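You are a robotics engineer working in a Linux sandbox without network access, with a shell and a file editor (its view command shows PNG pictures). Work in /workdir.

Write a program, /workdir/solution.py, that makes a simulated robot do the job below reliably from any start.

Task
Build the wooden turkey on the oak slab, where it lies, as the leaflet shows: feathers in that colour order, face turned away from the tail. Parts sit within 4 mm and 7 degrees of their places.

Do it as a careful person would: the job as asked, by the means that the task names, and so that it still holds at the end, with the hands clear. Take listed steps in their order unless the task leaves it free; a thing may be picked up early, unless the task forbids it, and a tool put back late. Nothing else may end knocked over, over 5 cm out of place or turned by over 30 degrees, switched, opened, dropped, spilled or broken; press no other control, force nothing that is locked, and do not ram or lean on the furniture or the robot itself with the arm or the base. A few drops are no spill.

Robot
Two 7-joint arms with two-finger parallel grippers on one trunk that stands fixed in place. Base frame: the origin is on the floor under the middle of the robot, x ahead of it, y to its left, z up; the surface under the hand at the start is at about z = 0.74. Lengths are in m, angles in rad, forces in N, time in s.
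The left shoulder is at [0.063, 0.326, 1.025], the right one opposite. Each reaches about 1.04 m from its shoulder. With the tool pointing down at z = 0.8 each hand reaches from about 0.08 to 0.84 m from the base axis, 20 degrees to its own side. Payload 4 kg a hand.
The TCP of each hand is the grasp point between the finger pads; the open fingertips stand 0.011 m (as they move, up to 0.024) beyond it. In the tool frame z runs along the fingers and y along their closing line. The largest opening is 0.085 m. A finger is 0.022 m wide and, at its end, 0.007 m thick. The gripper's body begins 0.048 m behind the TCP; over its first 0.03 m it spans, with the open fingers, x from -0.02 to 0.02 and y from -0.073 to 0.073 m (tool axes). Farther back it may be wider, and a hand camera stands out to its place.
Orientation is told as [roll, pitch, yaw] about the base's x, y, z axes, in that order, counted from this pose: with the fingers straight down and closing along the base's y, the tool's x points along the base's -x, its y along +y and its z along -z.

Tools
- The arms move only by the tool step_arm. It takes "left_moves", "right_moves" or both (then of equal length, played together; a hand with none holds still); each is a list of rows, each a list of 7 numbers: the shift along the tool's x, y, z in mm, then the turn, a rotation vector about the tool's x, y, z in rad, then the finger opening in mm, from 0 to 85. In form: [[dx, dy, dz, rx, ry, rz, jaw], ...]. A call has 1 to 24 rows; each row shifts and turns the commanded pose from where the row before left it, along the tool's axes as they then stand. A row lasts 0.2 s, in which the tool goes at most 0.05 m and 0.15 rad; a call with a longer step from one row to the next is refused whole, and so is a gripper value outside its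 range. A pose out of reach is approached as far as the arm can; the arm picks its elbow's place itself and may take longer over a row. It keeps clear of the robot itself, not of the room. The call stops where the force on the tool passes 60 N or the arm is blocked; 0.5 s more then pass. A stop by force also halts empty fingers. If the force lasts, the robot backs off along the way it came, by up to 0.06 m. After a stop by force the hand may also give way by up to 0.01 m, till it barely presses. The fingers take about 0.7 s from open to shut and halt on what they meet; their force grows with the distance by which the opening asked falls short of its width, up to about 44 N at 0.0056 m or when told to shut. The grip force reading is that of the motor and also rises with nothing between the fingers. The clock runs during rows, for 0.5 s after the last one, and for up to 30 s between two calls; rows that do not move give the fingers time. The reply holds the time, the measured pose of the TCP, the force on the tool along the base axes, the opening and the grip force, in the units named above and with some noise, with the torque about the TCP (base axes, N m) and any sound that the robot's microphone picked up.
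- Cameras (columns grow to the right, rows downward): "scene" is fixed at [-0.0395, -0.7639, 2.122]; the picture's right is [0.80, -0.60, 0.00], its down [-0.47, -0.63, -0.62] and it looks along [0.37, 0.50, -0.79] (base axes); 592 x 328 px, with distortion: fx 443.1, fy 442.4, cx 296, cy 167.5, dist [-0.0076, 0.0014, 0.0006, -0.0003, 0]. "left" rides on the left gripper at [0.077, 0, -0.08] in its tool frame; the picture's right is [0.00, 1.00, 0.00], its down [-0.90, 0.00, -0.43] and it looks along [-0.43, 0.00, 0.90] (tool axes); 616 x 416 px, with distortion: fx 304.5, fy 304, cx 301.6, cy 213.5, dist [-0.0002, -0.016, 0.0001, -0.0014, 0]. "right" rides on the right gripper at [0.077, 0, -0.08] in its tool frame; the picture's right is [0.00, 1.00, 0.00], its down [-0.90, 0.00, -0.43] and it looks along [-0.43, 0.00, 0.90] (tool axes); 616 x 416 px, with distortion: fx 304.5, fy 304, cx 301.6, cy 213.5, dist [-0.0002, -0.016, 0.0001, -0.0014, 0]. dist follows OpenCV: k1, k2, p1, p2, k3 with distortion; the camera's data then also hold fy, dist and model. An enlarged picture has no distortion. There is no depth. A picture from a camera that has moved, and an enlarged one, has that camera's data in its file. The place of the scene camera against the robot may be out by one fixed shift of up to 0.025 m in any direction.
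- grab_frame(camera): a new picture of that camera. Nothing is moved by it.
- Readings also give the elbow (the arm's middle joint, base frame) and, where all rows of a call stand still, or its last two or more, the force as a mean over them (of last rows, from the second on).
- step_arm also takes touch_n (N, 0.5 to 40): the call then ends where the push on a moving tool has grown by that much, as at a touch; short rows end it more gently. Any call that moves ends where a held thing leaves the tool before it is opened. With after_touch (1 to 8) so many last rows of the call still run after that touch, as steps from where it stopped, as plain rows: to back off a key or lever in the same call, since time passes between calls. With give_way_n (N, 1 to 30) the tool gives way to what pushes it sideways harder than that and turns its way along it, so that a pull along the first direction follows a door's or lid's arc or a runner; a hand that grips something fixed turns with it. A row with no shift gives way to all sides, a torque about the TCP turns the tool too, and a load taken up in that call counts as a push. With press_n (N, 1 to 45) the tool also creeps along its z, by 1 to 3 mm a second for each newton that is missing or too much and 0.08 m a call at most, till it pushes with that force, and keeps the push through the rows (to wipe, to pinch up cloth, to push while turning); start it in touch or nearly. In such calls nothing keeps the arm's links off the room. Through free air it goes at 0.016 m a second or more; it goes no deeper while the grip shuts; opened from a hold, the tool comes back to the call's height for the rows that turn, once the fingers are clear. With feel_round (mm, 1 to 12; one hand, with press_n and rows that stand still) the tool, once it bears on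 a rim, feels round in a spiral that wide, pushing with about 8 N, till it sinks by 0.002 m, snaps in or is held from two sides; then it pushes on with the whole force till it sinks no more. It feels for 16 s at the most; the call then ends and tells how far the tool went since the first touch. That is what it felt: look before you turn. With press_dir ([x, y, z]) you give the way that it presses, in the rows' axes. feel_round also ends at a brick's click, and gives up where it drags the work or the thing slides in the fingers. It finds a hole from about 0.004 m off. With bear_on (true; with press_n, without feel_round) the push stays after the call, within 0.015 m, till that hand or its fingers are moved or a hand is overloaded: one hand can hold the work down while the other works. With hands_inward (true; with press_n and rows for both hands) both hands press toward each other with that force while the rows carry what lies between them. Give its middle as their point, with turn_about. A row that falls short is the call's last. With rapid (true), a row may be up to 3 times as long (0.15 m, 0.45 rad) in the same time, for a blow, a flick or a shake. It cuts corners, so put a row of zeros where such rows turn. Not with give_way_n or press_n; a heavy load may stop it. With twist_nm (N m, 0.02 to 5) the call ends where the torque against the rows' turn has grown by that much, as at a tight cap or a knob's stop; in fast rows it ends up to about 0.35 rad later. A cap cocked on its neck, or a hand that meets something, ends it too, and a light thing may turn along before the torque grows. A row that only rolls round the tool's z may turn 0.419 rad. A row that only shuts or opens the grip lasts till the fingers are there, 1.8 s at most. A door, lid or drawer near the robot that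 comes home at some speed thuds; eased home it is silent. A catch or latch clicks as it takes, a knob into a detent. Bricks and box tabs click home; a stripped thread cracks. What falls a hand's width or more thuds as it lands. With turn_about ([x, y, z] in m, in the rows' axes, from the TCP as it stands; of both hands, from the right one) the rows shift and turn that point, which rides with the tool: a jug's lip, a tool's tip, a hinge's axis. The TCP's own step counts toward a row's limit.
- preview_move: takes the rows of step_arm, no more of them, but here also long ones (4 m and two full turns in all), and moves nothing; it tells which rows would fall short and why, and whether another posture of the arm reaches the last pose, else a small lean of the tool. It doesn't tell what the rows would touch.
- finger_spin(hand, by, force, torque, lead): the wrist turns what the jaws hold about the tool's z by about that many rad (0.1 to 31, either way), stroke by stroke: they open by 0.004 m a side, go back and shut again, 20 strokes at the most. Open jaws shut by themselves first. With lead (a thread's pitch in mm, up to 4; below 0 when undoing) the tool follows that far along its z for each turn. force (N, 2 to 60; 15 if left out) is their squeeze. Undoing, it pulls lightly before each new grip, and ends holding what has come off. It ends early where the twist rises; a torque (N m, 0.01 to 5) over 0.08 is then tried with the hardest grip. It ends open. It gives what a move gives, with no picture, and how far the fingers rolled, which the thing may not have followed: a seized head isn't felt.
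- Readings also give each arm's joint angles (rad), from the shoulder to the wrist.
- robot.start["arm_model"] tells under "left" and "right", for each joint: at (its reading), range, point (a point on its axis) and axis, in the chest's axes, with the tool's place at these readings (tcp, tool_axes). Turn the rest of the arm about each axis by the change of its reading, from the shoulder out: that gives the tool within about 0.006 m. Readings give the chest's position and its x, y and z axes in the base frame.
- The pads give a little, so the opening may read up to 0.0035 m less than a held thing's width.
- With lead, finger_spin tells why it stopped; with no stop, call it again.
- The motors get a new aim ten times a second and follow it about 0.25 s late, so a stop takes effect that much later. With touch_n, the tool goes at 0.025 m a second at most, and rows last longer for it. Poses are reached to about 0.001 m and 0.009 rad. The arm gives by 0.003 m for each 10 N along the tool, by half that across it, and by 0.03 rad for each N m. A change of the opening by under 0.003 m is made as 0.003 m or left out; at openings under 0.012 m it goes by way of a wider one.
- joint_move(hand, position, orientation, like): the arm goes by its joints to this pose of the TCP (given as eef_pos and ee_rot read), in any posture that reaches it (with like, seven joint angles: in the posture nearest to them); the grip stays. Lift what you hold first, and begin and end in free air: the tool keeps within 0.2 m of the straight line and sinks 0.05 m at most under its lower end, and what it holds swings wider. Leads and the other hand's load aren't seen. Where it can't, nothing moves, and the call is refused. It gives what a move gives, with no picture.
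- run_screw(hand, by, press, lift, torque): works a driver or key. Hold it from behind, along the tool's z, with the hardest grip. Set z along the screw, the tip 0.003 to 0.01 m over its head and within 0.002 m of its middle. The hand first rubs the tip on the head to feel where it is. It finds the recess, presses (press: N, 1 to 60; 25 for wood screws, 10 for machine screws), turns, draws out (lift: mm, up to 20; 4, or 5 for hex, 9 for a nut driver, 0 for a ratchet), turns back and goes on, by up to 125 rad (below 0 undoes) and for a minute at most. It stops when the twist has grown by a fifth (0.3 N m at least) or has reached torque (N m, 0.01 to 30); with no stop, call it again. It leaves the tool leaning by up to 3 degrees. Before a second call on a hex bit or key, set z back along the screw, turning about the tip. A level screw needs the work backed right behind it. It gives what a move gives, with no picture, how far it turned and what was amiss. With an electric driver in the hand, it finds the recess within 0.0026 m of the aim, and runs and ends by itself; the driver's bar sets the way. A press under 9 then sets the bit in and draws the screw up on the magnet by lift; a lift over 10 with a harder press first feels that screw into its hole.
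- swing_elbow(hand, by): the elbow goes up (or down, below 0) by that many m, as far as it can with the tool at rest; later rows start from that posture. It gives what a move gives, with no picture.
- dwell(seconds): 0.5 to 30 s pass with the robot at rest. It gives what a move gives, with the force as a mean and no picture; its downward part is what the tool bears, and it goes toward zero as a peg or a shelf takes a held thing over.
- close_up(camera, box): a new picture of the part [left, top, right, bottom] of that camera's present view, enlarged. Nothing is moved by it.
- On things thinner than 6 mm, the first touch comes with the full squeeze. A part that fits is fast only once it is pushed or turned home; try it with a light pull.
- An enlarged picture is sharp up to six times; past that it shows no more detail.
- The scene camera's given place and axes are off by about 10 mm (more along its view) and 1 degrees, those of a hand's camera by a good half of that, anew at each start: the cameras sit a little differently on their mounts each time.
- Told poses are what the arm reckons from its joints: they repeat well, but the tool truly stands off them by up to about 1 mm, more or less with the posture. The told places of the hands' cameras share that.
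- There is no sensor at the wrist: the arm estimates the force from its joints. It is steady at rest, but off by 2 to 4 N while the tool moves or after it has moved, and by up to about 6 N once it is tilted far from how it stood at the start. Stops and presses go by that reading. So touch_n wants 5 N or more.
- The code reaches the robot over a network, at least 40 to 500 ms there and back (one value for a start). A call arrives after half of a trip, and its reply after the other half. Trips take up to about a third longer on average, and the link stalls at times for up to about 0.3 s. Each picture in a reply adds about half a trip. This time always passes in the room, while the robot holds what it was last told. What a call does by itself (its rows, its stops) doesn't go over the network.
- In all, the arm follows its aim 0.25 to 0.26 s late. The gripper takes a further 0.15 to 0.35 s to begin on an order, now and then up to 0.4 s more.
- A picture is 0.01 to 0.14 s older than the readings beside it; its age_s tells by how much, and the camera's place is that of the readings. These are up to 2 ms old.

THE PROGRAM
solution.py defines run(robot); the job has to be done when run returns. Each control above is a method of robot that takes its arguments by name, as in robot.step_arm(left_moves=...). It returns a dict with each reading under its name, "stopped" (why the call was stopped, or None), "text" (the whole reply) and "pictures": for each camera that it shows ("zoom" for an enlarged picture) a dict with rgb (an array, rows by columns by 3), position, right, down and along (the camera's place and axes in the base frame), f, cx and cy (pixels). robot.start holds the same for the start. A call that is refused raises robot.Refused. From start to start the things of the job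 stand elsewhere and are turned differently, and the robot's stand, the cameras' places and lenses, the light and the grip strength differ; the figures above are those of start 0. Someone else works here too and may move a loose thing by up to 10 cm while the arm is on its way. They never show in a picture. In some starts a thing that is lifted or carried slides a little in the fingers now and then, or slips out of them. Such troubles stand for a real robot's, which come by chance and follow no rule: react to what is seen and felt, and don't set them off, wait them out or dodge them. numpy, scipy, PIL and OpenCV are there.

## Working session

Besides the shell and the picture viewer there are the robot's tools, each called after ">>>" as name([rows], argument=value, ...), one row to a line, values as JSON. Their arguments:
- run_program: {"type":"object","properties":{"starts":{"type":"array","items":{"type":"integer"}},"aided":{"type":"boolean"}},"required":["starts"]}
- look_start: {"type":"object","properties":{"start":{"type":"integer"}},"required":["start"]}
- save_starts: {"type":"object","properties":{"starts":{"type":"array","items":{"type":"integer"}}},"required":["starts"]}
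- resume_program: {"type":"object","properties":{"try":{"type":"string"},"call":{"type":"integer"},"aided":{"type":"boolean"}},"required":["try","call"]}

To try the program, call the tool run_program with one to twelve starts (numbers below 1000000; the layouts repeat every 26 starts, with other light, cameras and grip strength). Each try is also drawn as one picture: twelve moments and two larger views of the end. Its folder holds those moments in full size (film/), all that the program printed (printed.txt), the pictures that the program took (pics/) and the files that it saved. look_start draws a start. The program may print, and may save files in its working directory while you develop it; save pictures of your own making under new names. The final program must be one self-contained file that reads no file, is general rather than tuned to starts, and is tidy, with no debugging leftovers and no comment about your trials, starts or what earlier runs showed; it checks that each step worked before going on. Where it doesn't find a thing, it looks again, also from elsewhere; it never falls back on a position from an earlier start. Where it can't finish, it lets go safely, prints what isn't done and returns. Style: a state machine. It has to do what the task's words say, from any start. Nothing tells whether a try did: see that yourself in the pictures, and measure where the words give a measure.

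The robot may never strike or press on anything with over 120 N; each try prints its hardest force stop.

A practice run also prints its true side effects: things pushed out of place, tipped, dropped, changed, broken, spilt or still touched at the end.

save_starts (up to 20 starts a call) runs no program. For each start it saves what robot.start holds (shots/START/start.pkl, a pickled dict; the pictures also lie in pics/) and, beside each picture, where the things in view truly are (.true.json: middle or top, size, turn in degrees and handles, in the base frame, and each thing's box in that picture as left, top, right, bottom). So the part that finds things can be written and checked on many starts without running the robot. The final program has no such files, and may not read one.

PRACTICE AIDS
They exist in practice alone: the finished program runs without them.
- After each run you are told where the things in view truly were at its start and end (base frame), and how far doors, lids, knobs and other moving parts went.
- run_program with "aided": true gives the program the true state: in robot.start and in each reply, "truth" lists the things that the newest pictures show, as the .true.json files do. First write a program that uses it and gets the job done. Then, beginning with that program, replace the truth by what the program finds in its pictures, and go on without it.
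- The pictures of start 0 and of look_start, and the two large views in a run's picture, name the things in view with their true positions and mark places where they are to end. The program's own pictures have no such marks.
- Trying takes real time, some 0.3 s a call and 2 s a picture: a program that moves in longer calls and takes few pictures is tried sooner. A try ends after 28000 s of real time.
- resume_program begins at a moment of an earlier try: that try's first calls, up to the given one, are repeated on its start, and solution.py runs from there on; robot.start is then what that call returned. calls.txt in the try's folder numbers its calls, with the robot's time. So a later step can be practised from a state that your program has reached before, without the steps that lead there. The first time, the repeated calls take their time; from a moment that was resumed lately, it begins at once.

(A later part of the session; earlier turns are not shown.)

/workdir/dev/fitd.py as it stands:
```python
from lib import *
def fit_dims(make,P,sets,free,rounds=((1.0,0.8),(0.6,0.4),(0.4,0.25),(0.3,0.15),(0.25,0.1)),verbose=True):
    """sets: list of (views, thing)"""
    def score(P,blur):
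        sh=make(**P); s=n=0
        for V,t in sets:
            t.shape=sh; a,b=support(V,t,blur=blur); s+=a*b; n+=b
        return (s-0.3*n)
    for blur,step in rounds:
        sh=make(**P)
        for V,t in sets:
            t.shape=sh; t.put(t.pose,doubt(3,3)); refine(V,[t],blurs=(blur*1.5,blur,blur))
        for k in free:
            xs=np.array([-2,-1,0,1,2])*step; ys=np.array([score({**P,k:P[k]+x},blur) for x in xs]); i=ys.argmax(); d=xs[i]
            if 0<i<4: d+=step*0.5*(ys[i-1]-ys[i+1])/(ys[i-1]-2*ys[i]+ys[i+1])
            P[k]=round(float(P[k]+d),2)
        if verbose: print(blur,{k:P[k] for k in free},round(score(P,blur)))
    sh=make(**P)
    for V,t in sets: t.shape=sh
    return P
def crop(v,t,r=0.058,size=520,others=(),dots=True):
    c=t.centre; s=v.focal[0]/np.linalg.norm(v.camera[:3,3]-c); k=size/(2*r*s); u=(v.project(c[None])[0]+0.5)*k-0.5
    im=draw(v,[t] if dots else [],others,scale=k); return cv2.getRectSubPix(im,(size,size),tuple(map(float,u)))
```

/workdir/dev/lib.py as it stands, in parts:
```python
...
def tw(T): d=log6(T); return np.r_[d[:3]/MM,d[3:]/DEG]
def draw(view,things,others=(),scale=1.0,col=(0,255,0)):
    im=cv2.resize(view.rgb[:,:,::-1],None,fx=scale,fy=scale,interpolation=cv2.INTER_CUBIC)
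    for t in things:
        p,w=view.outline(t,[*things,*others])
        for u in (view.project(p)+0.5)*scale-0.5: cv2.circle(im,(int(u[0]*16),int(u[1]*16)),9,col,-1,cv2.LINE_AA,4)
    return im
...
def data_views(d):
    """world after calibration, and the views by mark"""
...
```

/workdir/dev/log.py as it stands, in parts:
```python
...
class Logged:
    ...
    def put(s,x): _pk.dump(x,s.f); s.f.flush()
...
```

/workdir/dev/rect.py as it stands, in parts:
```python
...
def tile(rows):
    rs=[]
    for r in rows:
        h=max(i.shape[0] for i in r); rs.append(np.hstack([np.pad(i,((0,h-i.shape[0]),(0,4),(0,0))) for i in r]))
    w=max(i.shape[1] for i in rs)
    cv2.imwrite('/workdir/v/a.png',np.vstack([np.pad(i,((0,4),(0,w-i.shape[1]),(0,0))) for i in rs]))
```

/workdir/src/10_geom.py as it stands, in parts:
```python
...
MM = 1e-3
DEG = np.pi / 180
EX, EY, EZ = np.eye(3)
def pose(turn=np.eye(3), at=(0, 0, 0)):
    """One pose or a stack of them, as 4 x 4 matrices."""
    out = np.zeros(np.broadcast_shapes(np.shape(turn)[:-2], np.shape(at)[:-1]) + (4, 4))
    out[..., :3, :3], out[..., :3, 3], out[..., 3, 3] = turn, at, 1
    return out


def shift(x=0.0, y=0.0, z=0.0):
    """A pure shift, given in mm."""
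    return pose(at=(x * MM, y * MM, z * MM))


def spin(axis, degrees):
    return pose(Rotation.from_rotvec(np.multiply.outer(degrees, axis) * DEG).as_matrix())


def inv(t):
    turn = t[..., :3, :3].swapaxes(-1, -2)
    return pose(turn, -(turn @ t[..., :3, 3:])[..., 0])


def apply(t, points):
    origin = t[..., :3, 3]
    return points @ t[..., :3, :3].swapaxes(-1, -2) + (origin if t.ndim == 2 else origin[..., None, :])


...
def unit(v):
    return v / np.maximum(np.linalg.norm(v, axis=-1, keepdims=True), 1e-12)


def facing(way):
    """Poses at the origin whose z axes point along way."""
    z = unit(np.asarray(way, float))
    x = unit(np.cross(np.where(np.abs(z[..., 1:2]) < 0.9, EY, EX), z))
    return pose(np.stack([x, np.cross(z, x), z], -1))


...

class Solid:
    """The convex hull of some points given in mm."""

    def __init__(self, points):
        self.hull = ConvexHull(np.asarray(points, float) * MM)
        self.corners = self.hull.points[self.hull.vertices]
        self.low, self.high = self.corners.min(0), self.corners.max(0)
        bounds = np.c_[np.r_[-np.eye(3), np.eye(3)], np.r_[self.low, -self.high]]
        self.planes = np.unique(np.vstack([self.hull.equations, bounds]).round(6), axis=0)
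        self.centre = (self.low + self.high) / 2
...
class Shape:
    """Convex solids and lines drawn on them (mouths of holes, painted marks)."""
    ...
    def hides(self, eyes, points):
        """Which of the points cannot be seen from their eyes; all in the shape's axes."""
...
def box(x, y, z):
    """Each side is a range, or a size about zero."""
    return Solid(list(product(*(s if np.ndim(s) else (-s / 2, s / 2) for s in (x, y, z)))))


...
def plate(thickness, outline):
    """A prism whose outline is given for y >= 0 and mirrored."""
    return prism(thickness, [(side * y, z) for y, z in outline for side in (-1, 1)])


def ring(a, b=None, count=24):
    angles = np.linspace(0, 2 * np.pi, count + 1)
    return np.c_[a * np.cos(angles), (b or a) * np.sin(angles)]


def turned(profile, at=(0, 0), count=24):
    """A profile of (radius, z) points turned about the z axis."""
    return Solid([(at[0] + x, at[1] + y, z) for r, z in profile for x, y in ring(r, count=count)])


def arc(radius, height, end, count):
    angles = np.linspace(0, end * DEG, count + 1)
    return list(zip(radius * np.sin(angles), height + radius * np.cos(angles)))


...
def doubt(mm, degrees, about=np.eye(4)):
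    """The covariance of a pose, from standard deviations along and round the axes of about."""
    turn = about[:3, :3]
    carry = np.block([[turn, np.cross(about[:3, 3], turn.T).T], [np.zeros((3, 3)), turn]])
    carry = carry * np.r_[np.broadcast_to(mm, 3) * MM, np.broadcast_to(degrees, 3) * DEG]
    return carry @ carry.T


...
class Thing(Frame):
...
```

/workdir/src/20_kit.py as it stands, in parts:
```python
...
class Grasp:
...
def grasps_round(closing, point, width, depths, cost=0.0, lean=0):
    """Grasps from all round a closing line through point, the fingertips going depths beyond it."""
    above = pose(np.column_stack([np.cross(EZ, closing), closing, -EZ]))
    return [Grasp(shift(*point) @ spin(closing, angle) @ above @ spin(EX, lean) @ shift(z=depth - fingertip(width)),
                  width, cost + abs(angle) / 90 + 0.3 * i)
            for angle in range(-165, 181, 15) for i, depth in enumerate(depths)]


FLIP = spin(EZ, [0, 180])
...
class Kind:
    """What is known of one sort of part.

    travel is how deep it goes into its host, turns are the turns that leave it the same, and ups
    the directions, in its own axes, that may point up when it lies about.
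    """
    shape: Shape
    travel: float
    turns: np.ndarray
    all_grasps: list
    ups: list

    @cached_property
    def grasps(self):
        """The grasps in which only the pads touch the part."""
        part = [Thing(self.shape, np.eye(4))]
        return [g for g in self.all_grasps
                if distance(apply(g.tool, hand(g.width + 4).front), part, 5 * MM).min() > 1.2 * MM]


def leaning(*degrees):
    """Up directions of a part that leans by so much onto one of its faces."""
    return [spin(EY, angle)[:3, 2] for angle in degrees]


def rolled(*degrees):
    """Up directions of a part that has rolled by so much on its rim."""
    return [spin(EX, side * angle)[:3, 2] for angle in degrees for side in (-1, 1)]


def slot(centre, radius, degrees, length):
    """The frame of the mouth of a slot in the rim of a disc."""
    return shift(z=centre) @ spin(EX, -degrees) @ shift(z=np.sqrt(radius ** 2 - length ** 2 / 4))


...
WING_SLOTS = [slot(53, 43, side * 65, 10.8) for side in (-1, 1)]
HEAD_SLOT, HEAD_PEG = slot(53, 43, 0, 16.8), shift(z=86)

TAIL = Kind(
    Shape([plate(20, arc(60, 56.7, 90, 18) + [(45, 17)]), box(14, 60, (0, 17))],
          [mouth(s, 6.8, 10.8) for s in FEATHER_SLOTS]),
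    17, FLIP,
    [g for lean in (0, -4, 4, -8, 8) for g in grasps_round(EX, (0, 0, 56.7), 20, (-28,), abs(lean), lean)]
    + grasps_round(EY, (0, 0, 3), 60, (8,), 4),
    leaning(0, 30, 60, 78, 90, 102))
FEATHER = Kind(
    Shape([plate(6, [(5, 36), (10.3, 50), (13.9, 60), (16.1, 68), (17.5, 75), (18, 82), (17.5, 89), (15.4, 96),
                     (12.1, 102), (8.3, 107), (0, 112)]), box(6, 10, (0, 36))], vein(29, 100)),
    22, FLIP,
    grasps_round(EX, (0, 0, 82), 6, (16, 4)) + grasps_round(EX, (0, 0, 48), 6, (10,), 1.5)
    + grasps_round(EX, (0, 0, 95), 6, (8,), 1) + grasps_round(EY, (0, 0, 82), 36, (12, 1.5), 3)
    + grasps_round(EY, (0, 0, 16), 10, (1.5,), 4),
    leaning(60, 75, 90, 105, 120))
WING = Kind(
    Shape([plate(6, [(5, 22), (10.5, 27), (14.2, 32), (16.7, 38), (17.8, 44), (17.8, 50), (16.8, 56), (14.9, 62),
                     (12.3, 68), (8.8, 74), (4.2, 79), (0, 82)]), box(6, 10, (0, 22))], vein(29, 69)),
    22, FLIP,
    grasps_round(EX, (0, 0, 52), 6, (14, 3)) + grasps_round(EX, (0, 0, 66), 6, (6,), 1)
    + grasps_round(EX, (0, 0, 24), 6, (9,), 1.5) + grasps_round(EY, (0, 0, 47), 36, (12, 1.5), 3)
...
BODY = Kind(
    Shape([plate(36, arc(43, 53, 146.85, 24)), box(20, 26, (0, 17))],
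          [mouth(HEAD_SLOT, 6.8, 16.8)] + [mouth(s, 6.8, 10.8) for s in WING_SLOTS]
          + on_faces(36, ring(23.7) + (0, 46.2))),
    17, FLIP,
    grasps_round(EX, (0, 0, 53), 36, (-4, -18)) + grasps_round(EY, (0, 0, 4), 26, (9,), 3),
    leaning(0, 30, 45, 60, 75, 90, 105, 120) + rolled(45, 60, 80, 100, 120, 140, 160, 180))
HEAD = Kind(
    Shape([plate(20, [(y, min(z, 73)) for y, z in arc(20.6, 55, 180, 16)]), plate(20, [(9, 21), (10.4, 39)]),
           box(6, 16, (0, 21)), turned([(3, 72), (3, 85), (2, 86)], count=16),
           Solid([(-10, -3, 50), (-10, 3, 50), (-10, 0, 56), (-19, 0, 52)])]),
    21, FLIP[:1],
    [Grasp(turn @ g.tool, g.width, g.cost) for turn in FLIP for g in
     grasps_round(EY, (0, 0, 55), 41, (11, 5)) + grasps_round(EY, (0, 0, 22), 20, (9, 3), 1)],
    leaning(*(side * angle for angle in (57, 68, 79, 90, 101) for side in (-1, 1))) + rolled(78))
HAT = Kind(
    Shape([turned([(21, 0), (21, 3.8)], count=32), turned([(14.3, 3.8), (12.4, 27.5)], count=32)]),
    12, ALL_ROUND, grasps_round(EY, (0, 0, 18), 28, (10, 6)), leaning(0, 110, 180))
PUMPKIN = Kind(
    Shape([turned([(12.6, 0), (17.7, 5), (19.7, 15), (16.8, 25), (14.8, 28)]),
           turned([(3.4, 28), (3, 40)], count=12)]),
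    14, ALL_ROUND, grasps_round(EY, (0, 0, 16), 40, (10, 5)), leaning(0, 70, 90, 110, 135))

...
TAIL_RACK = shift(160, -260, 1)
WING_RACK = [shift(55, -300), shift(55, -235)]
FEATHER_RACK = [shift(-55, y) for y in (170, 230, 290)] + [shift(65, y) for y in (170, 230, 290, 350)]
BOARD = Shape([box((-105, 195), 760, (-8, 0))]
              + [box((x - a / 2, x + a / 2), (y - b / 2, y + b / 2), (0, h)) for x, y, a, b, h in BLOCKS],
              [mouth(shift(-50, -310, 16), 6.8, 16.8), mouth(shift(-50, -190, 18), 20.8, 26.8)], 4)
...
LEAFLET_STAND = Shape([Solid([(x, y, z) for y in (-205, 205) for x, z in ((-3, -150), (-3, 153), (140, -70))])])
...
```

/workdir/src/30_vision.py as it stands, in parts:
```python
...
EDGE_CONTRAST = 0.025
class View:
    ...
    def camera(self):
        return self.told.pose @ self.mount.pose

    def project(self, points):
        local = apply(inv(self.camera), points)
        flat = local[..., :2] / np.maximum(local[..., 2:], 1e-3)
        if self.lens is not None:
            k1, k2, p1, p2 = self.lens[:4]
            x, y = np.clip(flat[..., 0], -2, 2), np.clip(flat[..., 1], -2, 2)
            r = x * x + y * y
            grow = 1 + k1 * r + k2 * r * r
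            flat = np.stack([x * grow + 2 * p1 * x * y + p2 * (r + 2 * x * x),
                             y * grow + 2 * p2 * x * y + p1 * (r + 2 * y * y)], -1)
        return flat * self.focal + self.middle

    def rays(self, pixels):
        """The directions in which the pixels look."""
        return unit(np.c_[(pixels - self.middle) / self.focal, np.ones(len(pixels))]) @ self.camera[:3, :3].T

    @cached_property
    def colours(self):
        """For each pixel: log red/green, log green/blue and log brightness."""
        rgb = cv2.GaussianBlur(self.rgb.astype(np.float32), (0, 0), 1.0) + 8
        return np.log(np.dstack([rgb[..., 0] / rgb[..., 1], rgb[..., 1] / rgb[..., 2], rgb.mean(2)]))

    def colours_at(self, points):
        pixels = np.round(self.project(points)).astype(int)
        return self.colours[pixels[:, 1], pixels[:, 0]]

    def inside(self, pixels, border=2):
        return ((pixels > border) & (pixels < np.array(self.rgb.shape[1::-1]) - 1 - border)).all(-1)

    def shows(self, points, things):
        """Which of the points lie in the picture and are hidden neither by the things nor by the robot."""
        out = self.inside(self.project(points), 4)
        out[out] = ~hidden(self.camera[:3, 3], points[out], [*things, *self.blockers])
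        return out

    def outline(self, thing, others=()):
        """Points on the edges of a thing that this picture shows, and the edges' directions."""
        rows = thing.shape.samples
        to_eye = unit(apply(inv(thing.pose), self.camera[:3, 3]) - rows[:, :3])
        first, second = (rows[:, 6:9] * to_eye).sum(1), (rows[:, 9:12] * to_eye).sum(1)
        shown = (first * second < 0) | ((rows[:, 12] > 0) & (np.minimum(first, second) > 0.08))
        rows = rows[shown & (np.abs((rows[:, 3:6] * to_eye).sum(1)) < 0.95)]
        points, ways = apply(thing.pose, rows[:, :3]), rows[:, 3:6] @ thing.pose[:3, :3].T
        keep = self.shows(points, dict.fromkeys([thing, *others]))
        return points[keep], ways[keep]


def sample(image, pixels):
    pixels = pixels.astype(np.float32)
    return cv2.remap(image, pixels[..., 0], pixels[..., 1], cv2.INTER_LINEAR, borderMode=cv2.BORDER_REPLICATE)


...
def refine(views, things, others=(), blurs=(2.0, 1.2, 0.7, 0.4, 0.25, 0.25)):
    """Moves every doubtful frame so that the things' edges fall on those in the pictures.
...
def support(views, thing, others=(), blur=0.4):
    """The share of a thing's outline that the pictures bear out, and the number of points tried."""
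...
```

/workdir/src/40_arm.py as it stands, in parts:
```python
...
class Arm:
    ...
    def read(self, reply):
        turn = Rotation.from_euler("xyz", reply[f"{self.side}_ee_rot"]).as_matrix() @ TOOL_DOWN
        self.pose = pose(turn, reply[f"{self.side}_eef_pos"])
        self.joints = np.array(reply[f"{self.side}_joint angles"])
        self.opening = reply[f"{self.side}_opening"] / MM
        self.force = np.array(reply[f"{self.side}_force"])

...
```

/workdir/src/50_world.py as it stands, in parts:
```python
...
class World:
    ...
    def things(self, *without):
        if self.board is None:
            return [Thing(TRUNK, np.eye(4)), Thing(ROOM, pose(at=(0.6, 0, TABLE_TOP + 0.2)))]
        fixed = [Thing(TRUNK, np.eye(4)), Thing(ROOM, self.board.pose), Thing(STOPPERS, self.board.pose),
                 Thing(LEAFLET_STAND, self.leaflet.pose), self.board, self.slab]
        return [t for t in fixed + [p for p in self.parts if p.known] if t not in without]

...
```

View /workdir/v/a.png

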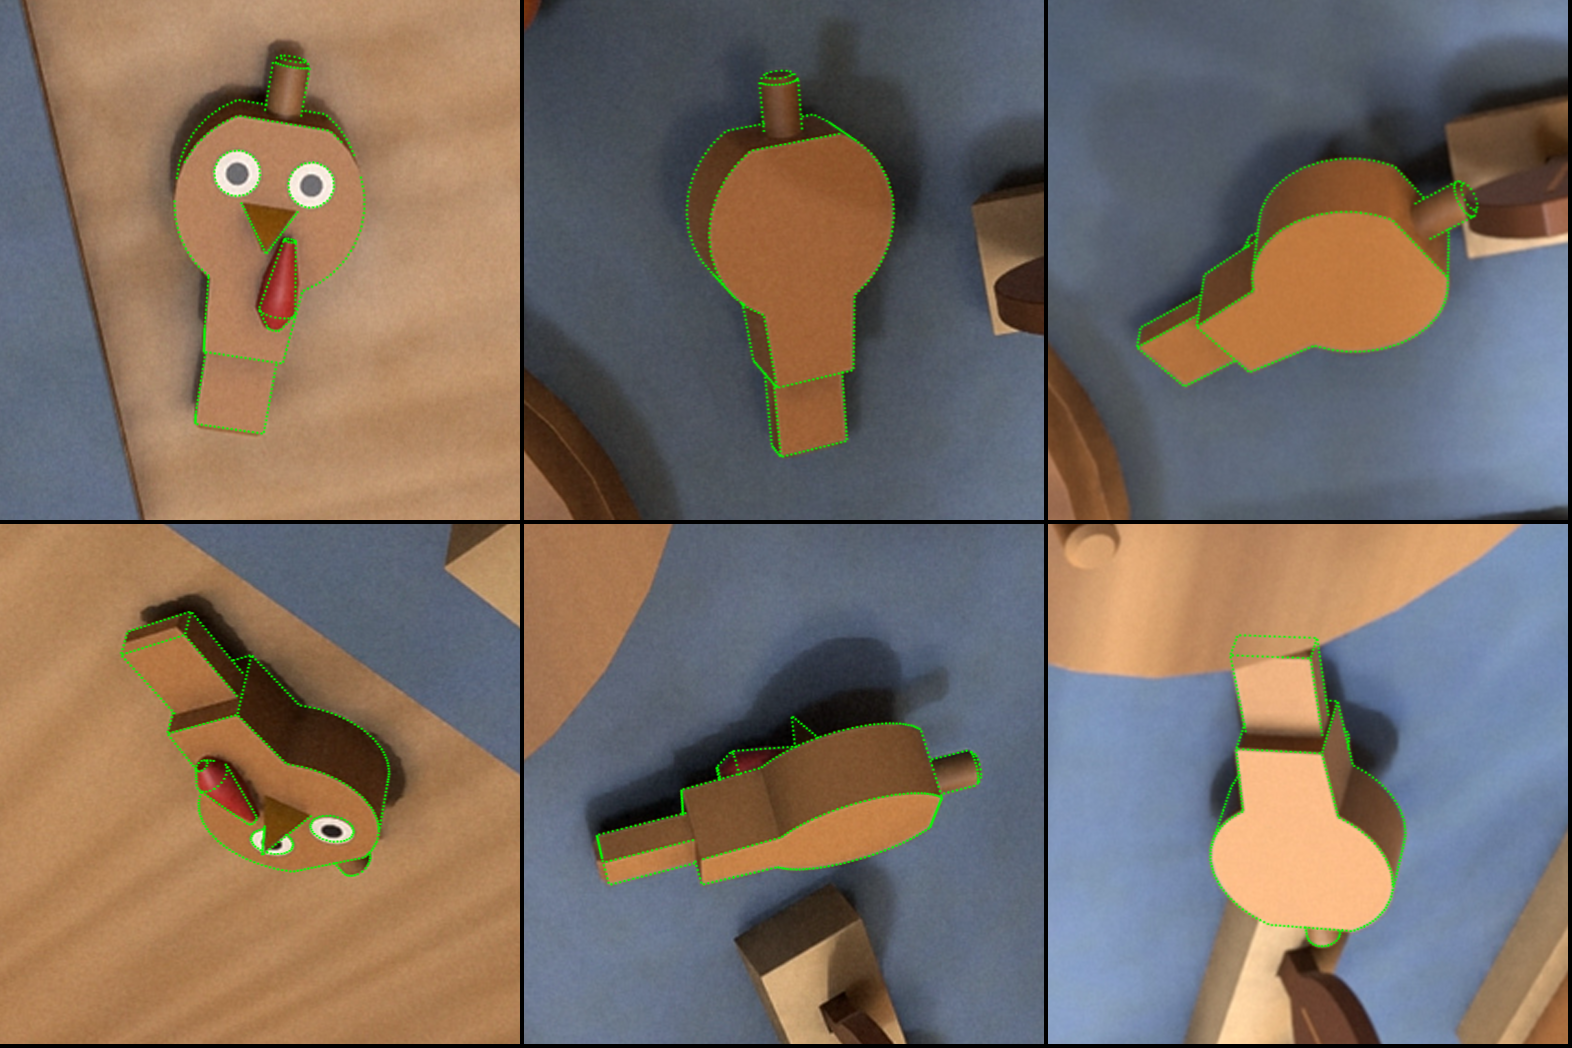

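```bash
cd /workdir && python3 - <<'E'
import re
def sub(f,a,b,n=1):
    s=open(f).read(); assert s.count(a)>=1,(f,a); open(f,'w').write(s.replace(a,b) if n==0 else s.replace(a,b,n))
f='src/10_geom.py'
sub(f,'''class Solid:
''','''def all_ways(count):
    """Directions spread evenly over the sphere."""
    z, angle = 1 - (2 * np.arange(count) + 1) / count, np.arange(count) * np.pi * (3 - np.sqrt(5))
    return np.c_[np.sqrt(1 - z * z) * np.cos(angle), np.sqrt(1 - z * z) * np.sin(angle), z]


def grid(*axes):
    return np.stack(np.meshgrid(*axes, indexing="ij"), -1).reshape(-1, len(axes))


SIGHTS = all_ways(300)


class Solid:
''')
sub(f,'''    @cached_property
    def skin(self):
        return np.vstack([s.skin''','''    def outline(self, eye):
        """The rows of samples that lie on edges seen from an eye."""
        rows = self.samples
        to_eye = unit(eye - rows[:, :3])
        first, second = (rows[:, 6:9] * to_eye).sum(1), (rows[:, 9:12] * to_eye).sum(1)
        shown = (first * second < 0) | ((rows[:, 12] > 0) & (np.minimum(first, second) > 0.08))
        rows = rows[shown & (np.abs((rows[:, 3:6] * to_eye).sum(1)) < 0.95)]
        return rows[~self.hides(np.broadcast_to(eye, (len(rows), 3)), rows[:, :3])]

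    @cached_property
    def sketches(self):
        """A sparse outline as seen from each of the SIGHTS."""
        return [self.outline(self.centre + 0.3 * way)[::3] for way in SIGHTS]

    @cached_property
    def rests(self):
        """The directions that point up when the shape lies at rest on a plane."""
        weight = np.average([s.corners.mean(0) for s in self.solids], 0, [s.hull.volume for s in self.solids])
        planes = ConvexHull(self.corners).equations
        heights = -(planes[:, :3] @ weight + planes[:, 3])
        feet = weight + heights[:, None] * planes[:, :3]
        stable = (feet @ planes[:, :3].T + planes[:, 3]).max(1) < 0.01 * MM
        return -planes[stable, :3][np.argsort(heights[stable])]

    @cached_property
    def skin(self):
        return np.vstack([s.skin''')
f='src/30_vision.py'
s=open(f).read(); a=s.index("        rows = thing.shape.samples\n"); b=s.index("        return points[keep], ways[keep]")
s=s[:a]+'''        rows = thing.shape.outline(apply(inv(thing.pose), self.camera[:3, 3]))
        points, ways = apply(thing.pose, rows[:, :3]), rows[:, 3:6] @ thing.pose[:3, :3].T
        keep = self.shows(points, [other for other in dict.fromkeys(others) if other is not thing])
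'''+s[b:]
s=s.replace('''    def outline(self, thing, others=()):''','''    def covered(self, things):
        """The pixels in which the things or the robot are seen."""
        mask = np.zeros(self.rgb.shape[:2], np.uint8)
        for thing in [*things, *self.blockers]:
            for solid in thing.shape.solids:
                corners = apply(thing.pose, solid.corners)
                corners = corners[apply(inv(self.camera), corners)[:, 2] > 0.02]
                if len(corners) > 2:
                    cv2.fillConvexPoly(mask, cv2.convexHull(np.round(self.project(corners)).astype(np.int32)), 1)
        return mask

    def outline(self, thing, others=()):''')
open(f,'w').write(s)
f='src/20_kit.py'
s=open(f).read()
a=s.index('    travel is how deep'); b=s.index('    @cached_property\n    def grasps')
s=s[:a]+'''    travel is how deep it goes into its host, and turns are the turns that leave it the same.
    """
    shape: Shape
    travel: float
    turns: np.ndarray
    all_grasps: list

'''+s[b:]
a=s.index('def leaning('); b=s.index('def slot(')
s=s[:a].rstrip()+'''

    def lying(self, ups):
        """The distinct turns of the part in which one of the given directions in it points up."""
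        kept = np.zeros((0, 3))
        for up in ups:
            if not (kept @ (self.turns[:, :3, :3] @ up).T > np.cos(13 * DEG)).any():
                kept = np.vstack([kept, up])
        return (spin(EZ, np.arange(0, 360, 12))[:, None] @ inv(facing(kept))).reshape(-1, 4, 4)

    @cached_property
    def resting(self):
        return self.lying([EZ, *self.shape.rests])

    @cached_property
    def leaning(self):
        return self.lying(all_ways(110))


'''+s[b:]
s=s.replace("(8,), 4),\n    leaning(0, 30, 60, 78, 90, 102))","(8,), 4))").replace("(1.5,), 4),\n    leaning(60, 75, 90, 105, 120))","(1.5,), 4))")
s=s.replace("(9,), 3),\n    leaning(0, 30, 45, 60, 75, 90, 105, 120) + rolled(45, 60, 80, 100, 120, 140, 160, 180))","(9,), 3))")
s=s.replace(", leaning(0, 110, 180))",")").replace(", leaning(0, 70, 90, 110, 135))",")")
a=s.index('HEAD = Kind('); b=s.index('HAT = Kind(')
s=s[:a]+'''HEAD = Kind(
    Shape([plate(16, arc(20.6, 55.4, 150, 15)[3:]), plate(16, [(9, 20), (10.4, 37.6), (10.4, 40)]), box(6, 16, (0, 20)),
           turned([(4, 73.3), (4, 84.6), (3, 85.6)], count=16),
           Solid([(-8, -6, 55.2), (-8, 6, 55.2), (-8, 0, 46.5), (-21.5, 0, 49)]),
           turned([(1.5, 28), (4.1, 33), (1.3, 49)], (-10.9, -5.4), 10)],
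          [([(-8, y + side * 8, z + 61.4) for y, z in ring(5, count=12)], -EX) for side in (-1, 1)]),
    20, FLIP[:1],
    [Grasp(turn @ g.tool, g.width, g.cost) for turn in FLIP for g in
     grasps_round(EX, (0, 0, 65), 16, (8,)) + grasps_round(EY, (0, 0, 55.4), 41, (11, 5), 1.5)
     + grasps_round(EY, (0, 0, 22), 20, (8, 2), 3)
     + [g for side in (-1, 1) for g in grasps_round(spin(EZ, side * 21)[:3, 1], (0, 0, 55.4), 44, (10,), 6)]])
'''+s[b:]
s=s.replace("shift(z=86)","shift(z=85.6)")
open(f,'w').write(s)
E
cat >> src/70_find.py <<'E'
PATCH_PIXEL = 1.25 * MM
EDGE_BINS = 8


def gradients(image):
    return [cv2.Sobel(image, -1, *order, scale=1 / 8) for order in ((1, 0), (0, 1))]


def edge_patch(view, mask, spot, radius):
    """How much the picture round a spot speaks for an edge in each direction, and the map onto that patch."""
    scale = apply(inv(view.camera), spot)[2] / view.focal[0] / PATCH_PIXEL
    size = 2 * int(radius / PATCH_PIXEL)
    origin = size / 2 - scale * view.project(spot)
    warp = np.c_[scale * np.eye(2), origin]
    image = cv2.GaussianBlur(view.image, (0, 0), 0.4 / scale) if scale < 0.8 else view.image
    dx, dy = gradients(cv2.warpAffine(image, warp, (size, size), borderMode=cv2.BORDER_REPLICATE))
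    unseen = cv2.dilate(cv2.warpAffine(mask, warp, (size, size), borderValue=1), np.ones((5, 5))) > 0
    angles = np.arange(EDGE_BINS) * np.pi / EDGE_BINS
    change = np.array([np.linalg.norm(np.cos(a) * dy - np.sin(a) * dx, axis=2) for a in angles])
    most = change.max(0) + 1e-6
    strength = (change / most) ** 6 * most ** 3 / (most ** 3 + (1.3 * EDGE_CONTRAST) ** 3) * ~unseen
    strength = np.array([cv2.blur(cv2.dilate(layer, np.ones((3, 3))), (3, 3)) for layer in strength])
    strength = np.where(unseen, np.maximum(strength, 0.25), strength) - 0.3
    return strength.astype(np.float32), lambda points: scale * view.project(points) + origin


def search(views, masks, shape, turns, spot, reach):
    """Scores and rough poses, best first, of a shape that lies in one of the turns near a spot on a surface."""
    poses = turns @ pose(at=-shape.centre)
    poses = pose(at=spot - np.outer(apply(poses, shape.corners)[..., 2].min(1), EZ)) @ poses
    steps = np.arange(-reach, reach + MM, 2 * PATCH_PIXEL)
    offsets = grid(steps, steps, np.arange(-3, 20, 3) * MM if len(views) > 1 else [0.0])
    scores = np.zeros((len(poses), len(offsets)), np.float32)
    for view, mask in zip(views, masks):
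        strength, onto = edge_patch(view, mask, spot, 3 * shape.radius + 2 * reach + 25 * MM)
        moves = np.round((onto(spot + offsets) - onto(spot)) / 2).astype(int)
        low, span = moves.min(0), np.ptp(moves, axis=0)
        windows = np.lib.stride_tricks.sliding_window_view(strength, 2 * span[::-1] + 1, (1, 2))[..., ::2, ::2]
        sights = (apply(inv(poses), view.camera[None, :3, 3])[:, 0] - shape.centre) @ SIGHTS.T
        for score, where, sight in zip(scores, poses, sights.argmax(1)):
            rows = shape.sketches[sight]
            pixels, ahead = onto(apply(where, np.stack([rows[:, :3], rows[:, :3] + MM * rows[:, 3:6]])))
            bins = np.round(np.arctan2(*(ahead - pixels).T[::-1]) / np.pi * EDGE_BINS).astype(int) % EDGE_BINS
            x, y = np.clip(np.round(pixels).astype(int) + 2 * low, 0, np.array(windows.shape[2:0:-1]) - 1).T
            score += windows[bins, y, x].sum(0)[tuple((moves - low).T[::-1])] / np.sqrt(len(rows))
    best = scores.max(1) / len(views)
    order = np.argsort(-best)
    return best[order], pose(at=offsets[scores.argmax(1)[order]]) @ poses[order]


def spots(view, mask, board):
    """Places on the table at which a picture shows edges that nothing known accounts for."""
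    mask = mask.copy()
    rim = apply(board.pose, BOARD.solids[0].skin(3 * MM))
    rim = rim[np.abs(BOARD.solids[0].heights(apply(inv(board.pose), rim))[:, BOARD.solids[0].planes[:, 2] == 0].max(1)) < MM]
    pixels = view.project(rim)
    pixels = np.round(pixels[view.inside(pixels)]).astype(int)
    mask[pixels[:, 1], pixels[:, 0]] = 1
    change = np.linalg.norm(np.dstack(gradients(view.image)), axis=2)
    edges = (change > 1.5 * EDGE_CONTRAST) & (cv2.dilate(mask, np.ones((7, 7))) == 0)
    xs, ys = np.arange(-260, 400, 4), np.arange(-620, 620, 4)
    cells = apply(board.pose, grid(xs, ys, [14]) * MM)
    pixels = view.project(cells).reshape(len(xs), len(ys), 2)
    density = sample(cv2.blur(edges.astype(np.float32), (5, 5)), pixels) * view.inside(pixels)
    density = cv2.GaussianBlur(density.astype(np.float32), (0, 0), 4)
    peaks = (density == cv2.dilate(density, np.ones((9, 9)))) & (density > 0.04)
    return cells[peaks.ravel()] - 14 * MM * EZ
E
cat > /tmp/f1.py <<'E'
import sys; sys.path.insert(0,'/workdir/dev')
from fitd import *
t0=time.time()
for k,n in((HEAD,'head'),(BODY,'body'),(HAT,'hat'),(PUMPKIN,'pump'),(FEATHER,'f'),(TAIL,'t'),(WING,'w')): k.shape.sketches; print(n,len(k.resting),len(k.leaning),np.mean([len(s) for s in k.shape.sketches]),round(time.time()-t0,1))
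ims=[]
for d in ('008_start14','008_start0','008_start8'):
    w,V,T=data_views(d); B=w.board.pose
    known=[Thing(Shape(BOARD.solids[1:]),B),w.slab,Thing(LEAFLET_STAND,w.leaflet.pose),Thing(TAIL.shape,B@TAIL_RACK)]+[Thing(WING.shape,B@r) for r in WING_RACK]+[Thing(FEATHER.shape,B@r) for r in FEATHER_RACK]
    v=V['over'][0]; m=v.covered(known); S=spots(v,m,w.board); im=draw(v,[],scale=1.25); im[cv2.resize(m,None,fx=1.25,fy=1.25)>0]//=2
    for u in v.project(S): cv2.circle(im,tuple((u*1.25).astype(int)),4,(0,255,0),1)
    for k,n in((HEAD,'turkey head'),(BODY,'turkey body'),(HAT,'turkey hat'),(PUMPKIN,'wooden pumpkin')):
        t0=time.time(); R=[search([v],[m],k.shape,k.resting,s,25*MM) for s in S]; R=sorted([(a[0],i,b[0]) for i,(a,b) in enumerate(R)],reverse=True)
        print(d,n,len(S),round(time.time()-t0,1),[(round(float(a),2),int(np.linalg.norm(apply(b,k.shape.centre)-T[n]['centre'])/MM)) for a,i,b in R[:4]])
    ims.append(im)
    for k,n in((HEAD,'turkey head'),(BODY,'turkey body')):
        c=np.array(T[n]['centre']); c[2]=0.748; ms=[v.covered(known) for v in V[n]]
        for turns in (k.resting,k.leaning):
            t0=time.time(); a,b=search(V[n],ms,k.shape,turns,c+(0.008,-0.01,0),25*MM); print('   zoom',n,round(time.time()-t0,1),a[:4],[int(np.linalg.norm(apply(x,k.shape.centre)-T[n]['centre'])/MM) for x in b[:4]],b[0][2,:3],b[1][2,:3])
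tile([ims[:2],ims[2:]])
E
python3 /tmp/f1.py
```

```text
head 300 3300 95.76 0.3
body 120 1680 135.95666666666668 0.6
hat 90 360 62.54333333333334 0.8
pump 180 360 49.50333333333333 1.1
f 90 1680 107.35666666666667 1.2
t 90 1680 140.17 1.4
w 90 1680 77.17666666666666 1.5
008_start14 turkey head 27 3.0 [(4.47, 8), (3.74, 221), (2.69, 353), (2.1, 314)]
008_start14 turkey body 27 2.9 [(4.28, 480), (2.94, 241), (2.43, 275), (2.26, 293)]
008_start14 turkey hat 27 1.0 [(3.6, 811), (3.4, 564), (2.49, 205), (2.29, 319)]
008_start14 wooden pumpkin 27 1.6 [(3.25, 373), (2.79, 614), (1.8, 164), (1.69, 560)]
   zoom turkey head 0.3 [4.83 4.53 3.7  3.2 ] [7, 6, 11, 6] [-1.  0.  0.] [-1.  0.  0.]
   zoom turkey head 1.8 [4.28 4.1  3.8  3.77] [10, 8, 12, 22] [-0.99  0.12  0.06] [-0.99  0.12  0.06]
   zoom turkey body 0.2 [5.12 4.77 4.68 4.34] [7, 7, 5, 12] [0. 0. 1.] [0. 0. 1.]
   zoom turkey body 1.0 [5.87 5.85 5.37 5.28] [5, 6, 8, 9] [ 0.   -0.94  0.34] [0.04 1.   0.03]
008_start0 turkey head 37 5.7 [(4.15, 9), (3.75, 492), (2.97, 131), (2.53, 182)]
008_start0 turkey body 37 4.0 [(4.34, 357), (3.15, 15), (2.59, 112), (2.58, 234)]
008_start0 turkey hat 37 1.5 [(3.59, 765), (3.06, 349), (2.7, 1), (2.28, 260)]
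008_start0 wooden pumpkin 37 2.2 [(2.73, 588), (2.35, 148), (2.29, 213), (1.73, 84)]
   zoom turkey head 0.3 [5.54 4.81 4.09 3.59] [2, 2, 5, 6] [ 0.81 -0.56  0.2 ] [ 0.81 -0.56  0.2 ]
   zoom turkey head 1.9 [5.12 4.49 4.36 4.33] [0, 5, 11, 5] [ 0.76 -0.58  0.28] [0.94 0.26 0.23]
   zoom turkey body 0.2 [4.94 4.41 4.31 4.09] [3, 3, 5, 2] [1. 0. 0.] [1. 0. 0.]
   zoom turkey body 1.0 [5.78 5.26 5.11 4.86] [3, 3, 3, 3] [-0.97 -0.22 -0.08] [-0.97 -0.22 -0.08]
008_start8 turkey head 18 2.4 [(4.09, 1), (3.39, 233), (3.35, 469), (2.5, 208)]
008_start8 turkey body 18 1.6 [(6.34, 8), (4.07, 261), (2.41, 334), (2.01, 177)]
008_start8 turkey hat 18 0.8 [(5.25, 1), (3.42, 724), (2.76, 456), (2.67, 206)]
008_start8 wooden pumpkin 18 1.1 [(4.37, 65), (2.67, 440), (2.56, 666), (1.9, 175)]
   zoom turkey head 0.3 [4.38 3.71 3.02 2.53] [2, 3, 6, 9] [ 0.81 -0.56  0.2 ] [ 0.81 -0.56  0.2 ]
   zoom turkey head 1.7 [4.34 3.46 3.24 2.99] [2, 7, 6, 2] [ 0.76 -0.58  0.28] [ 0.95 -0.29  0.14]
   zoom turkey body 0.2 [4.52 4.37 4.31 4.11] [7, 7, 7, 5] [0. 0. 1.] [0. 0. 1.]
   zoom turkey body 1.2 [6.37 5.18 5.12 4.94] [4, 7, 7, 3] [-0.04  0.76  0.65] [ 0.   -0.94  0.34]
```

View /workdir/v/a.png

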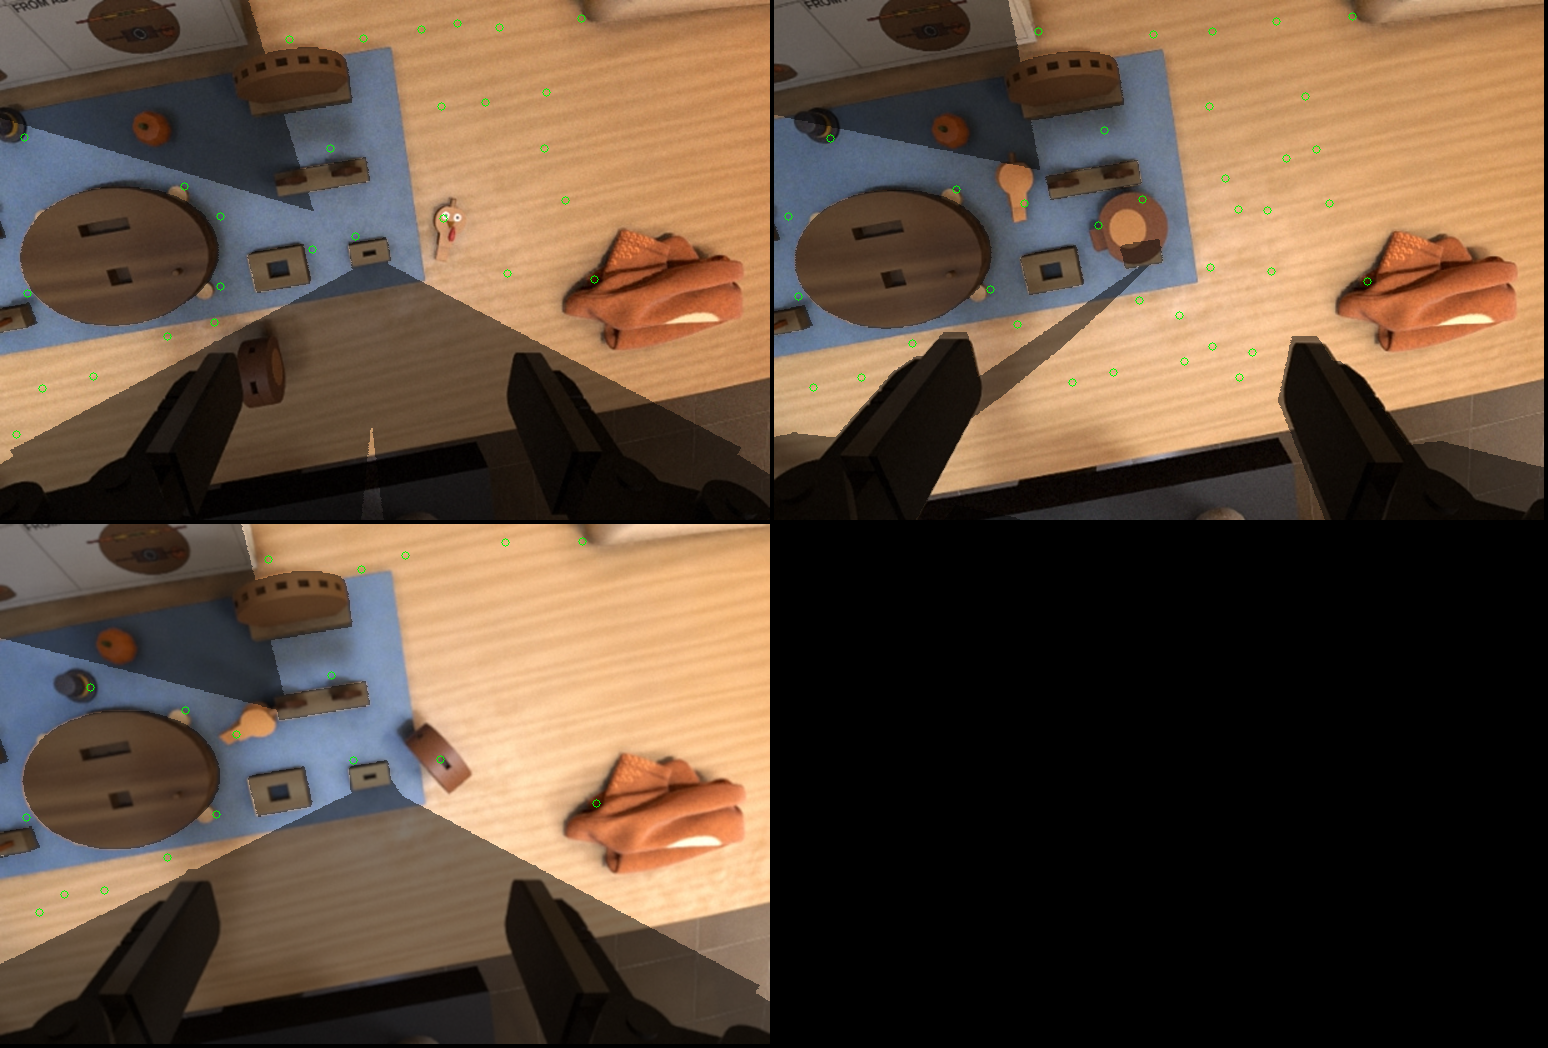

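```bash
cd /workdir && python3 - <<'E'
def sub(f,a,b,n=1):
    s=open(f).read(); assert s.count(a)>=1,(f,a); open(f,'w').write(s.replace(a,b) if n==0 else s.replace(a,b,n))
f='src/30_vision.py'
s=open(f).read(); a=s.index("            x, y = np.clip(flat[..., 0], -2, 2)"); b=s.index("        return flat * self.focal + self.middle")
s=s[:a]+'''            x, y = np.clip(flat[..., 0], -1.1, 1.1), np.clip(flat[..., 1], -0.8, 0.8)
            r = x * x + y * y
            grow = k1 * r + k2 * r * r
            flat = flat + np.stack([x * grow + 2 * p1 * x * y + p2 * (r + 2 * x * x),
                                    y * grow + 2 * p2 * x * y + p1 * (r + 2 * y * y)], -1)
'''+s[b:]
a=s.index("    def covered("); b=s.index("    def outline(self, thing")
s=s[:a]+'''    def explained(self, things, printed):
        """The pixels that show the robot, one of the printed things, or an edge of one of the things."""
        mask = np.zeros(self.rgb.shape[:2], np.uint8)
        for thing in [*printed, *self.blockers]:
            for solid in thing.shape.solids:
                corners = apply(thing.pose, solid.corners)
                corners = corners[apply(inv(self.camera), corners)[:, 2] > 0.02]
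                if len(corners) > 2:
                    cv2.fillConvexPoly(mask, cv2.convexHull(np.round(self.project(corners)).astype(np.int32)), 1)
        for thing in things:
            points, ways = self.outline(thing, things)
            ends = points[:, None] + ways[:, None] * thing.shape.spacing * [[-0.6], [0.6]]
            cv2.polylines(mask, np.round(self.project(ends)).astype(np.int32), False, 1, 2)
        return mask

    def tint(self, points, things):
        """The middle colour of those of the points that the picture shows, or None."""
        points = points[self.shows(points, things)]
        return np.median(self.colours_at(points), axis=0) if len(points) > 8 else None

'''+s[b:]
s=s.replace("* [[-0.6], [0.6]]","* np.array([[-0.6], [0.6]])")
open(f,'w').write(s)
E
cat > /tmp/f2.py <<'E'
import sys; sys.path.insert(0,'/workdir/dev')
from fitd import *
for d in ('008_start14','008_start0','008_start8'):
    w,V,T=data_views(d); B=w.board.pose
    known=[w.board,w.slab,Thing(TAIL.shape,B@TAIL_RACK)]+[Thing(WING.shape,B@r) for r in WING_RACK]+[Thing(FEATHER.shape,B@r) for r in FEATHER_RACK]
    pts=apply(B,grid(np.arange(-95,190,15),np.arange(-370,370,15),[0.2])*MM)
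    for src in('left','right'):
        print(d,src,' '.join(str(v.tint(pts,known)) for vs in V.values() for v in vs if v.source==src))
    blue=np.median([c for c in(v.tint(pts,known) for v in V['calib'] if v.source=='left') if c is not None],0)
    for t in known[5:]:
        cs=[v.tint(apply(t.pose,t.shape.skin),known) for v in V['calib'] if v.source=='left']; print('    ',*[c-blue for c in cs if c is not None])
E
python3 /tmp/f2.py
```

```text
008_start14 left [-0.14 -0.19  4.57] [-0.12 -0.17  4.69] [-0.16 -0.2   4.71] [-0.16 -0.2   4.66] [-0.11 -0.16  4.5 ] [-0.16 -0.2   4.43] None
008_start14 right [-0.12 -0.16  4.7 ] [-0.14 -0.18  4.83] [-0.11 -0.15  4.8 ] [-0.11 -0.16  4.8 ] [-0.1  -0.14  4.83] [-0.1  -0.14  4.74] [-0.11 -0.15  4.71] [-0.13 -0.17  4.61] None
     [ 0.64  0.73 -0.66] [ 0.71  0.7  -0.53] [ 0.56  0.54 -0.33] [ 0.56  0.56 -0.38]
     [ 0.38  0.85 -0.18] [ 0.5   0.91 -0.56] [ 0.49  0.64 -0.31] [ 0.49  0.65 -0.37]
     [ 0.7   0.38 -0.4 ] [ 0.47  0.45 -0.16] [ 0.46  0.45 -0.21]
     [ 0.56  0.59 -0.4 ] [ 0.71  0.69 -0.24] [ 0.64  0.66 -0.31] [ 0.65  0.67 -0.35]
     [ 0.73  0.36 -0.45] [ 0.86  0.32 -0.62] [ 0.77  0.44 -0.37] [ 0.77  0.43 -0.43]
     [ 0.07  0.54 -0.43] [ 0.2   0.66 -0.62] [ 0.21  0.66 -0.69]
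     [ 0.4   0.84 -0.11] [ 0.27  0.74 -0.35] [ 0.28  0.72 -0.42]
008_start0 left [-0.13 -0.17  4.51] [-0.1  -0.14  4.59] [-0.11 -0.15  4.6 ] [-0.11 -0.15  4.66] [-0.12 -0.16  4.7 ] [-0.15 -0.18  4.65] [-0.13 -0.16  4.68]
008_start0 right [-0.1  -0.13  4.53] [-0.14 -0.17  4.67] [-0.1  -0.14  4.8 ] [-0.15 -0.18  4.66] [-0.09 -0.12  4.7 ] [-0.08 -0.11  4.56] [-0.1  -0.14  4.76] [-0.09 -0.13  4.8 ] [-0.08 -0.11  4.74]
     [ 0.65  0.65 -0.32] [ 0.71  0.75 -0.29] [ 0.64  0.69 -0.56] [ 0.66  0.72 -0.52]
     [ 0.4   0.9  -0.15] [ 0.45  1.03 -0.02] [ 0.42  1.13 -0.31] [ 0.42  1.12 -0.26]
     [ 0.72  0.4  -0.43]
     [ 0.52  0.56 -0.41] [ 0.58  0.53 -0.22] [ 0.61  0.66 -0.38] [ 0.62  0.66 -0.32]
     [ 0.66  0.35 -0.5 ] [ 0.91  0.35 -0.81] [ 0.95  0.35 -0.71]
     [ 0.05  0.57 -0.31]
     [0.35 0.82 0.01]
008_start8 left [-0.14 -0.21  4.51] [-0.12 -0.17  4.72] [-0.14 -0.21  4.41] [-0.14 -0.21  4.51] [-0.11 -0.17  4.73] [-0.15 -0.2   4.53] [-0.16 -0.21  4.57]
008_start8 right [-0.15 -0.19  4.75] [-0.16 -0.22  4.87] [-0.13 -0.19  4.96] [-0.17 -0.23  4.86] [-0.13 -0.17  4.83] [-0.11 -0.15  4.76] [-0.15 -0.2   5.05] [-0.11 -0.18  5.01] [-0.17 -0.22  4.95]
     [ 0.7   0.73 -0.31] [ 0.72  0.71 -0.41] [ 0.74  0.73 -0.49] [ 0.74  0.74 -0.34]
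     [ 0.45  1.01 -0.17] [ 0.51  1.05 -0.32] [ 0.45  0.92 -0.23] [ 0.45  0.94 -0.11]
     [ 0.85  0.4  -0.36] [ 0.81  0.43 -0.47] [ 0.78  0.43 -0.35]
     [ 0.65  0.64 -0.25] [ 0.75  0.78 -0.08] [ 0.7   0.77 -0.25] [ 0.75  0.83 -0.16]
     [ 0.77  0.36 -0.48] [ 0.95  0.38 -0.35]
     [ 0.08  0.61 -0.27]
     [0.4  0.97 0.  ]
```

```bash
cd /workdir && cat > /tmp/l1.py <<'E'
import sys; sys.path.insert(0,'/workdir/dev')
from fitd import *
def make(w,h): return Shape([box((0,0.5),w,h)],spacing=6)
sets=[];W=[]
for d in ('008_start14','008_start0','008_start8'):
    w,V,T=data_views(d); t=Thing(make(420,300),w.leaflet.pose,doubt(25,3)); vs=V['leaf']+V['over']+V['calib']+V['round']
    for v in vs: v.told.put(v.told.pose)
    refine(vs,[t],blurs=(20,14,10,7,5,3,2,1.2)); print(tw(inv(w.board.pose)@t.pose),support(vs,t,blur=1.2),[k for k in T if 'leaf' in k]); sets.append((vs,t)); W.append(w)
P=fit_dims(make,dict(w=420,h=300),sets,['w','h'],((4,4),(2,2),(1,1)))
rows=[]
for (vs,t),w in zip(sets,W):
    print(tw(inv(w.board.pose)@t.pose))
    v=vs[0]; pts=apply(t.pose,grid([0],np.arange(220,-220,-0.55),np.arange(160,-160,-0.55))*MM); px=v.project(pts).reshape(800,-1,2).swapaxes(0,1)
    rows.append([draw(v,[t],scale=1.0),sample(v.rgb[:,:,::-1],px)])
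tile([rows[0],[rows[1][0],rows[2][0]]])
E
python3 /tmp/l1.py
```

```text
[304.6    5.3  120.11  -1.08  29.91  -1.06] (0.5657852732322194, 783) ['turkey leaflet']
[315.29 -20.43 117.49  -1.12  35.02  -1.25] (0.6370956733667635, 790) []
[309.05 -12.13 123.53   0.19  33.56  -1.25] (0.7962800855291285, 462) ['turkey leaflet']
4 {'w': 423.56, 'h': 303.72} 1198
2 {'w': 423.62, 'h': 302.6} 1076
1 {'w': 423.29, 'h': 302.51} 934
[302.78   1.02 126.23  -0.19  31.57  -0.31]
[313.51 -20.89 122.74  -0.01  34.89  -0.06]
[309.78 -10.25 124.57   0.03  33.34  -1.48]
```

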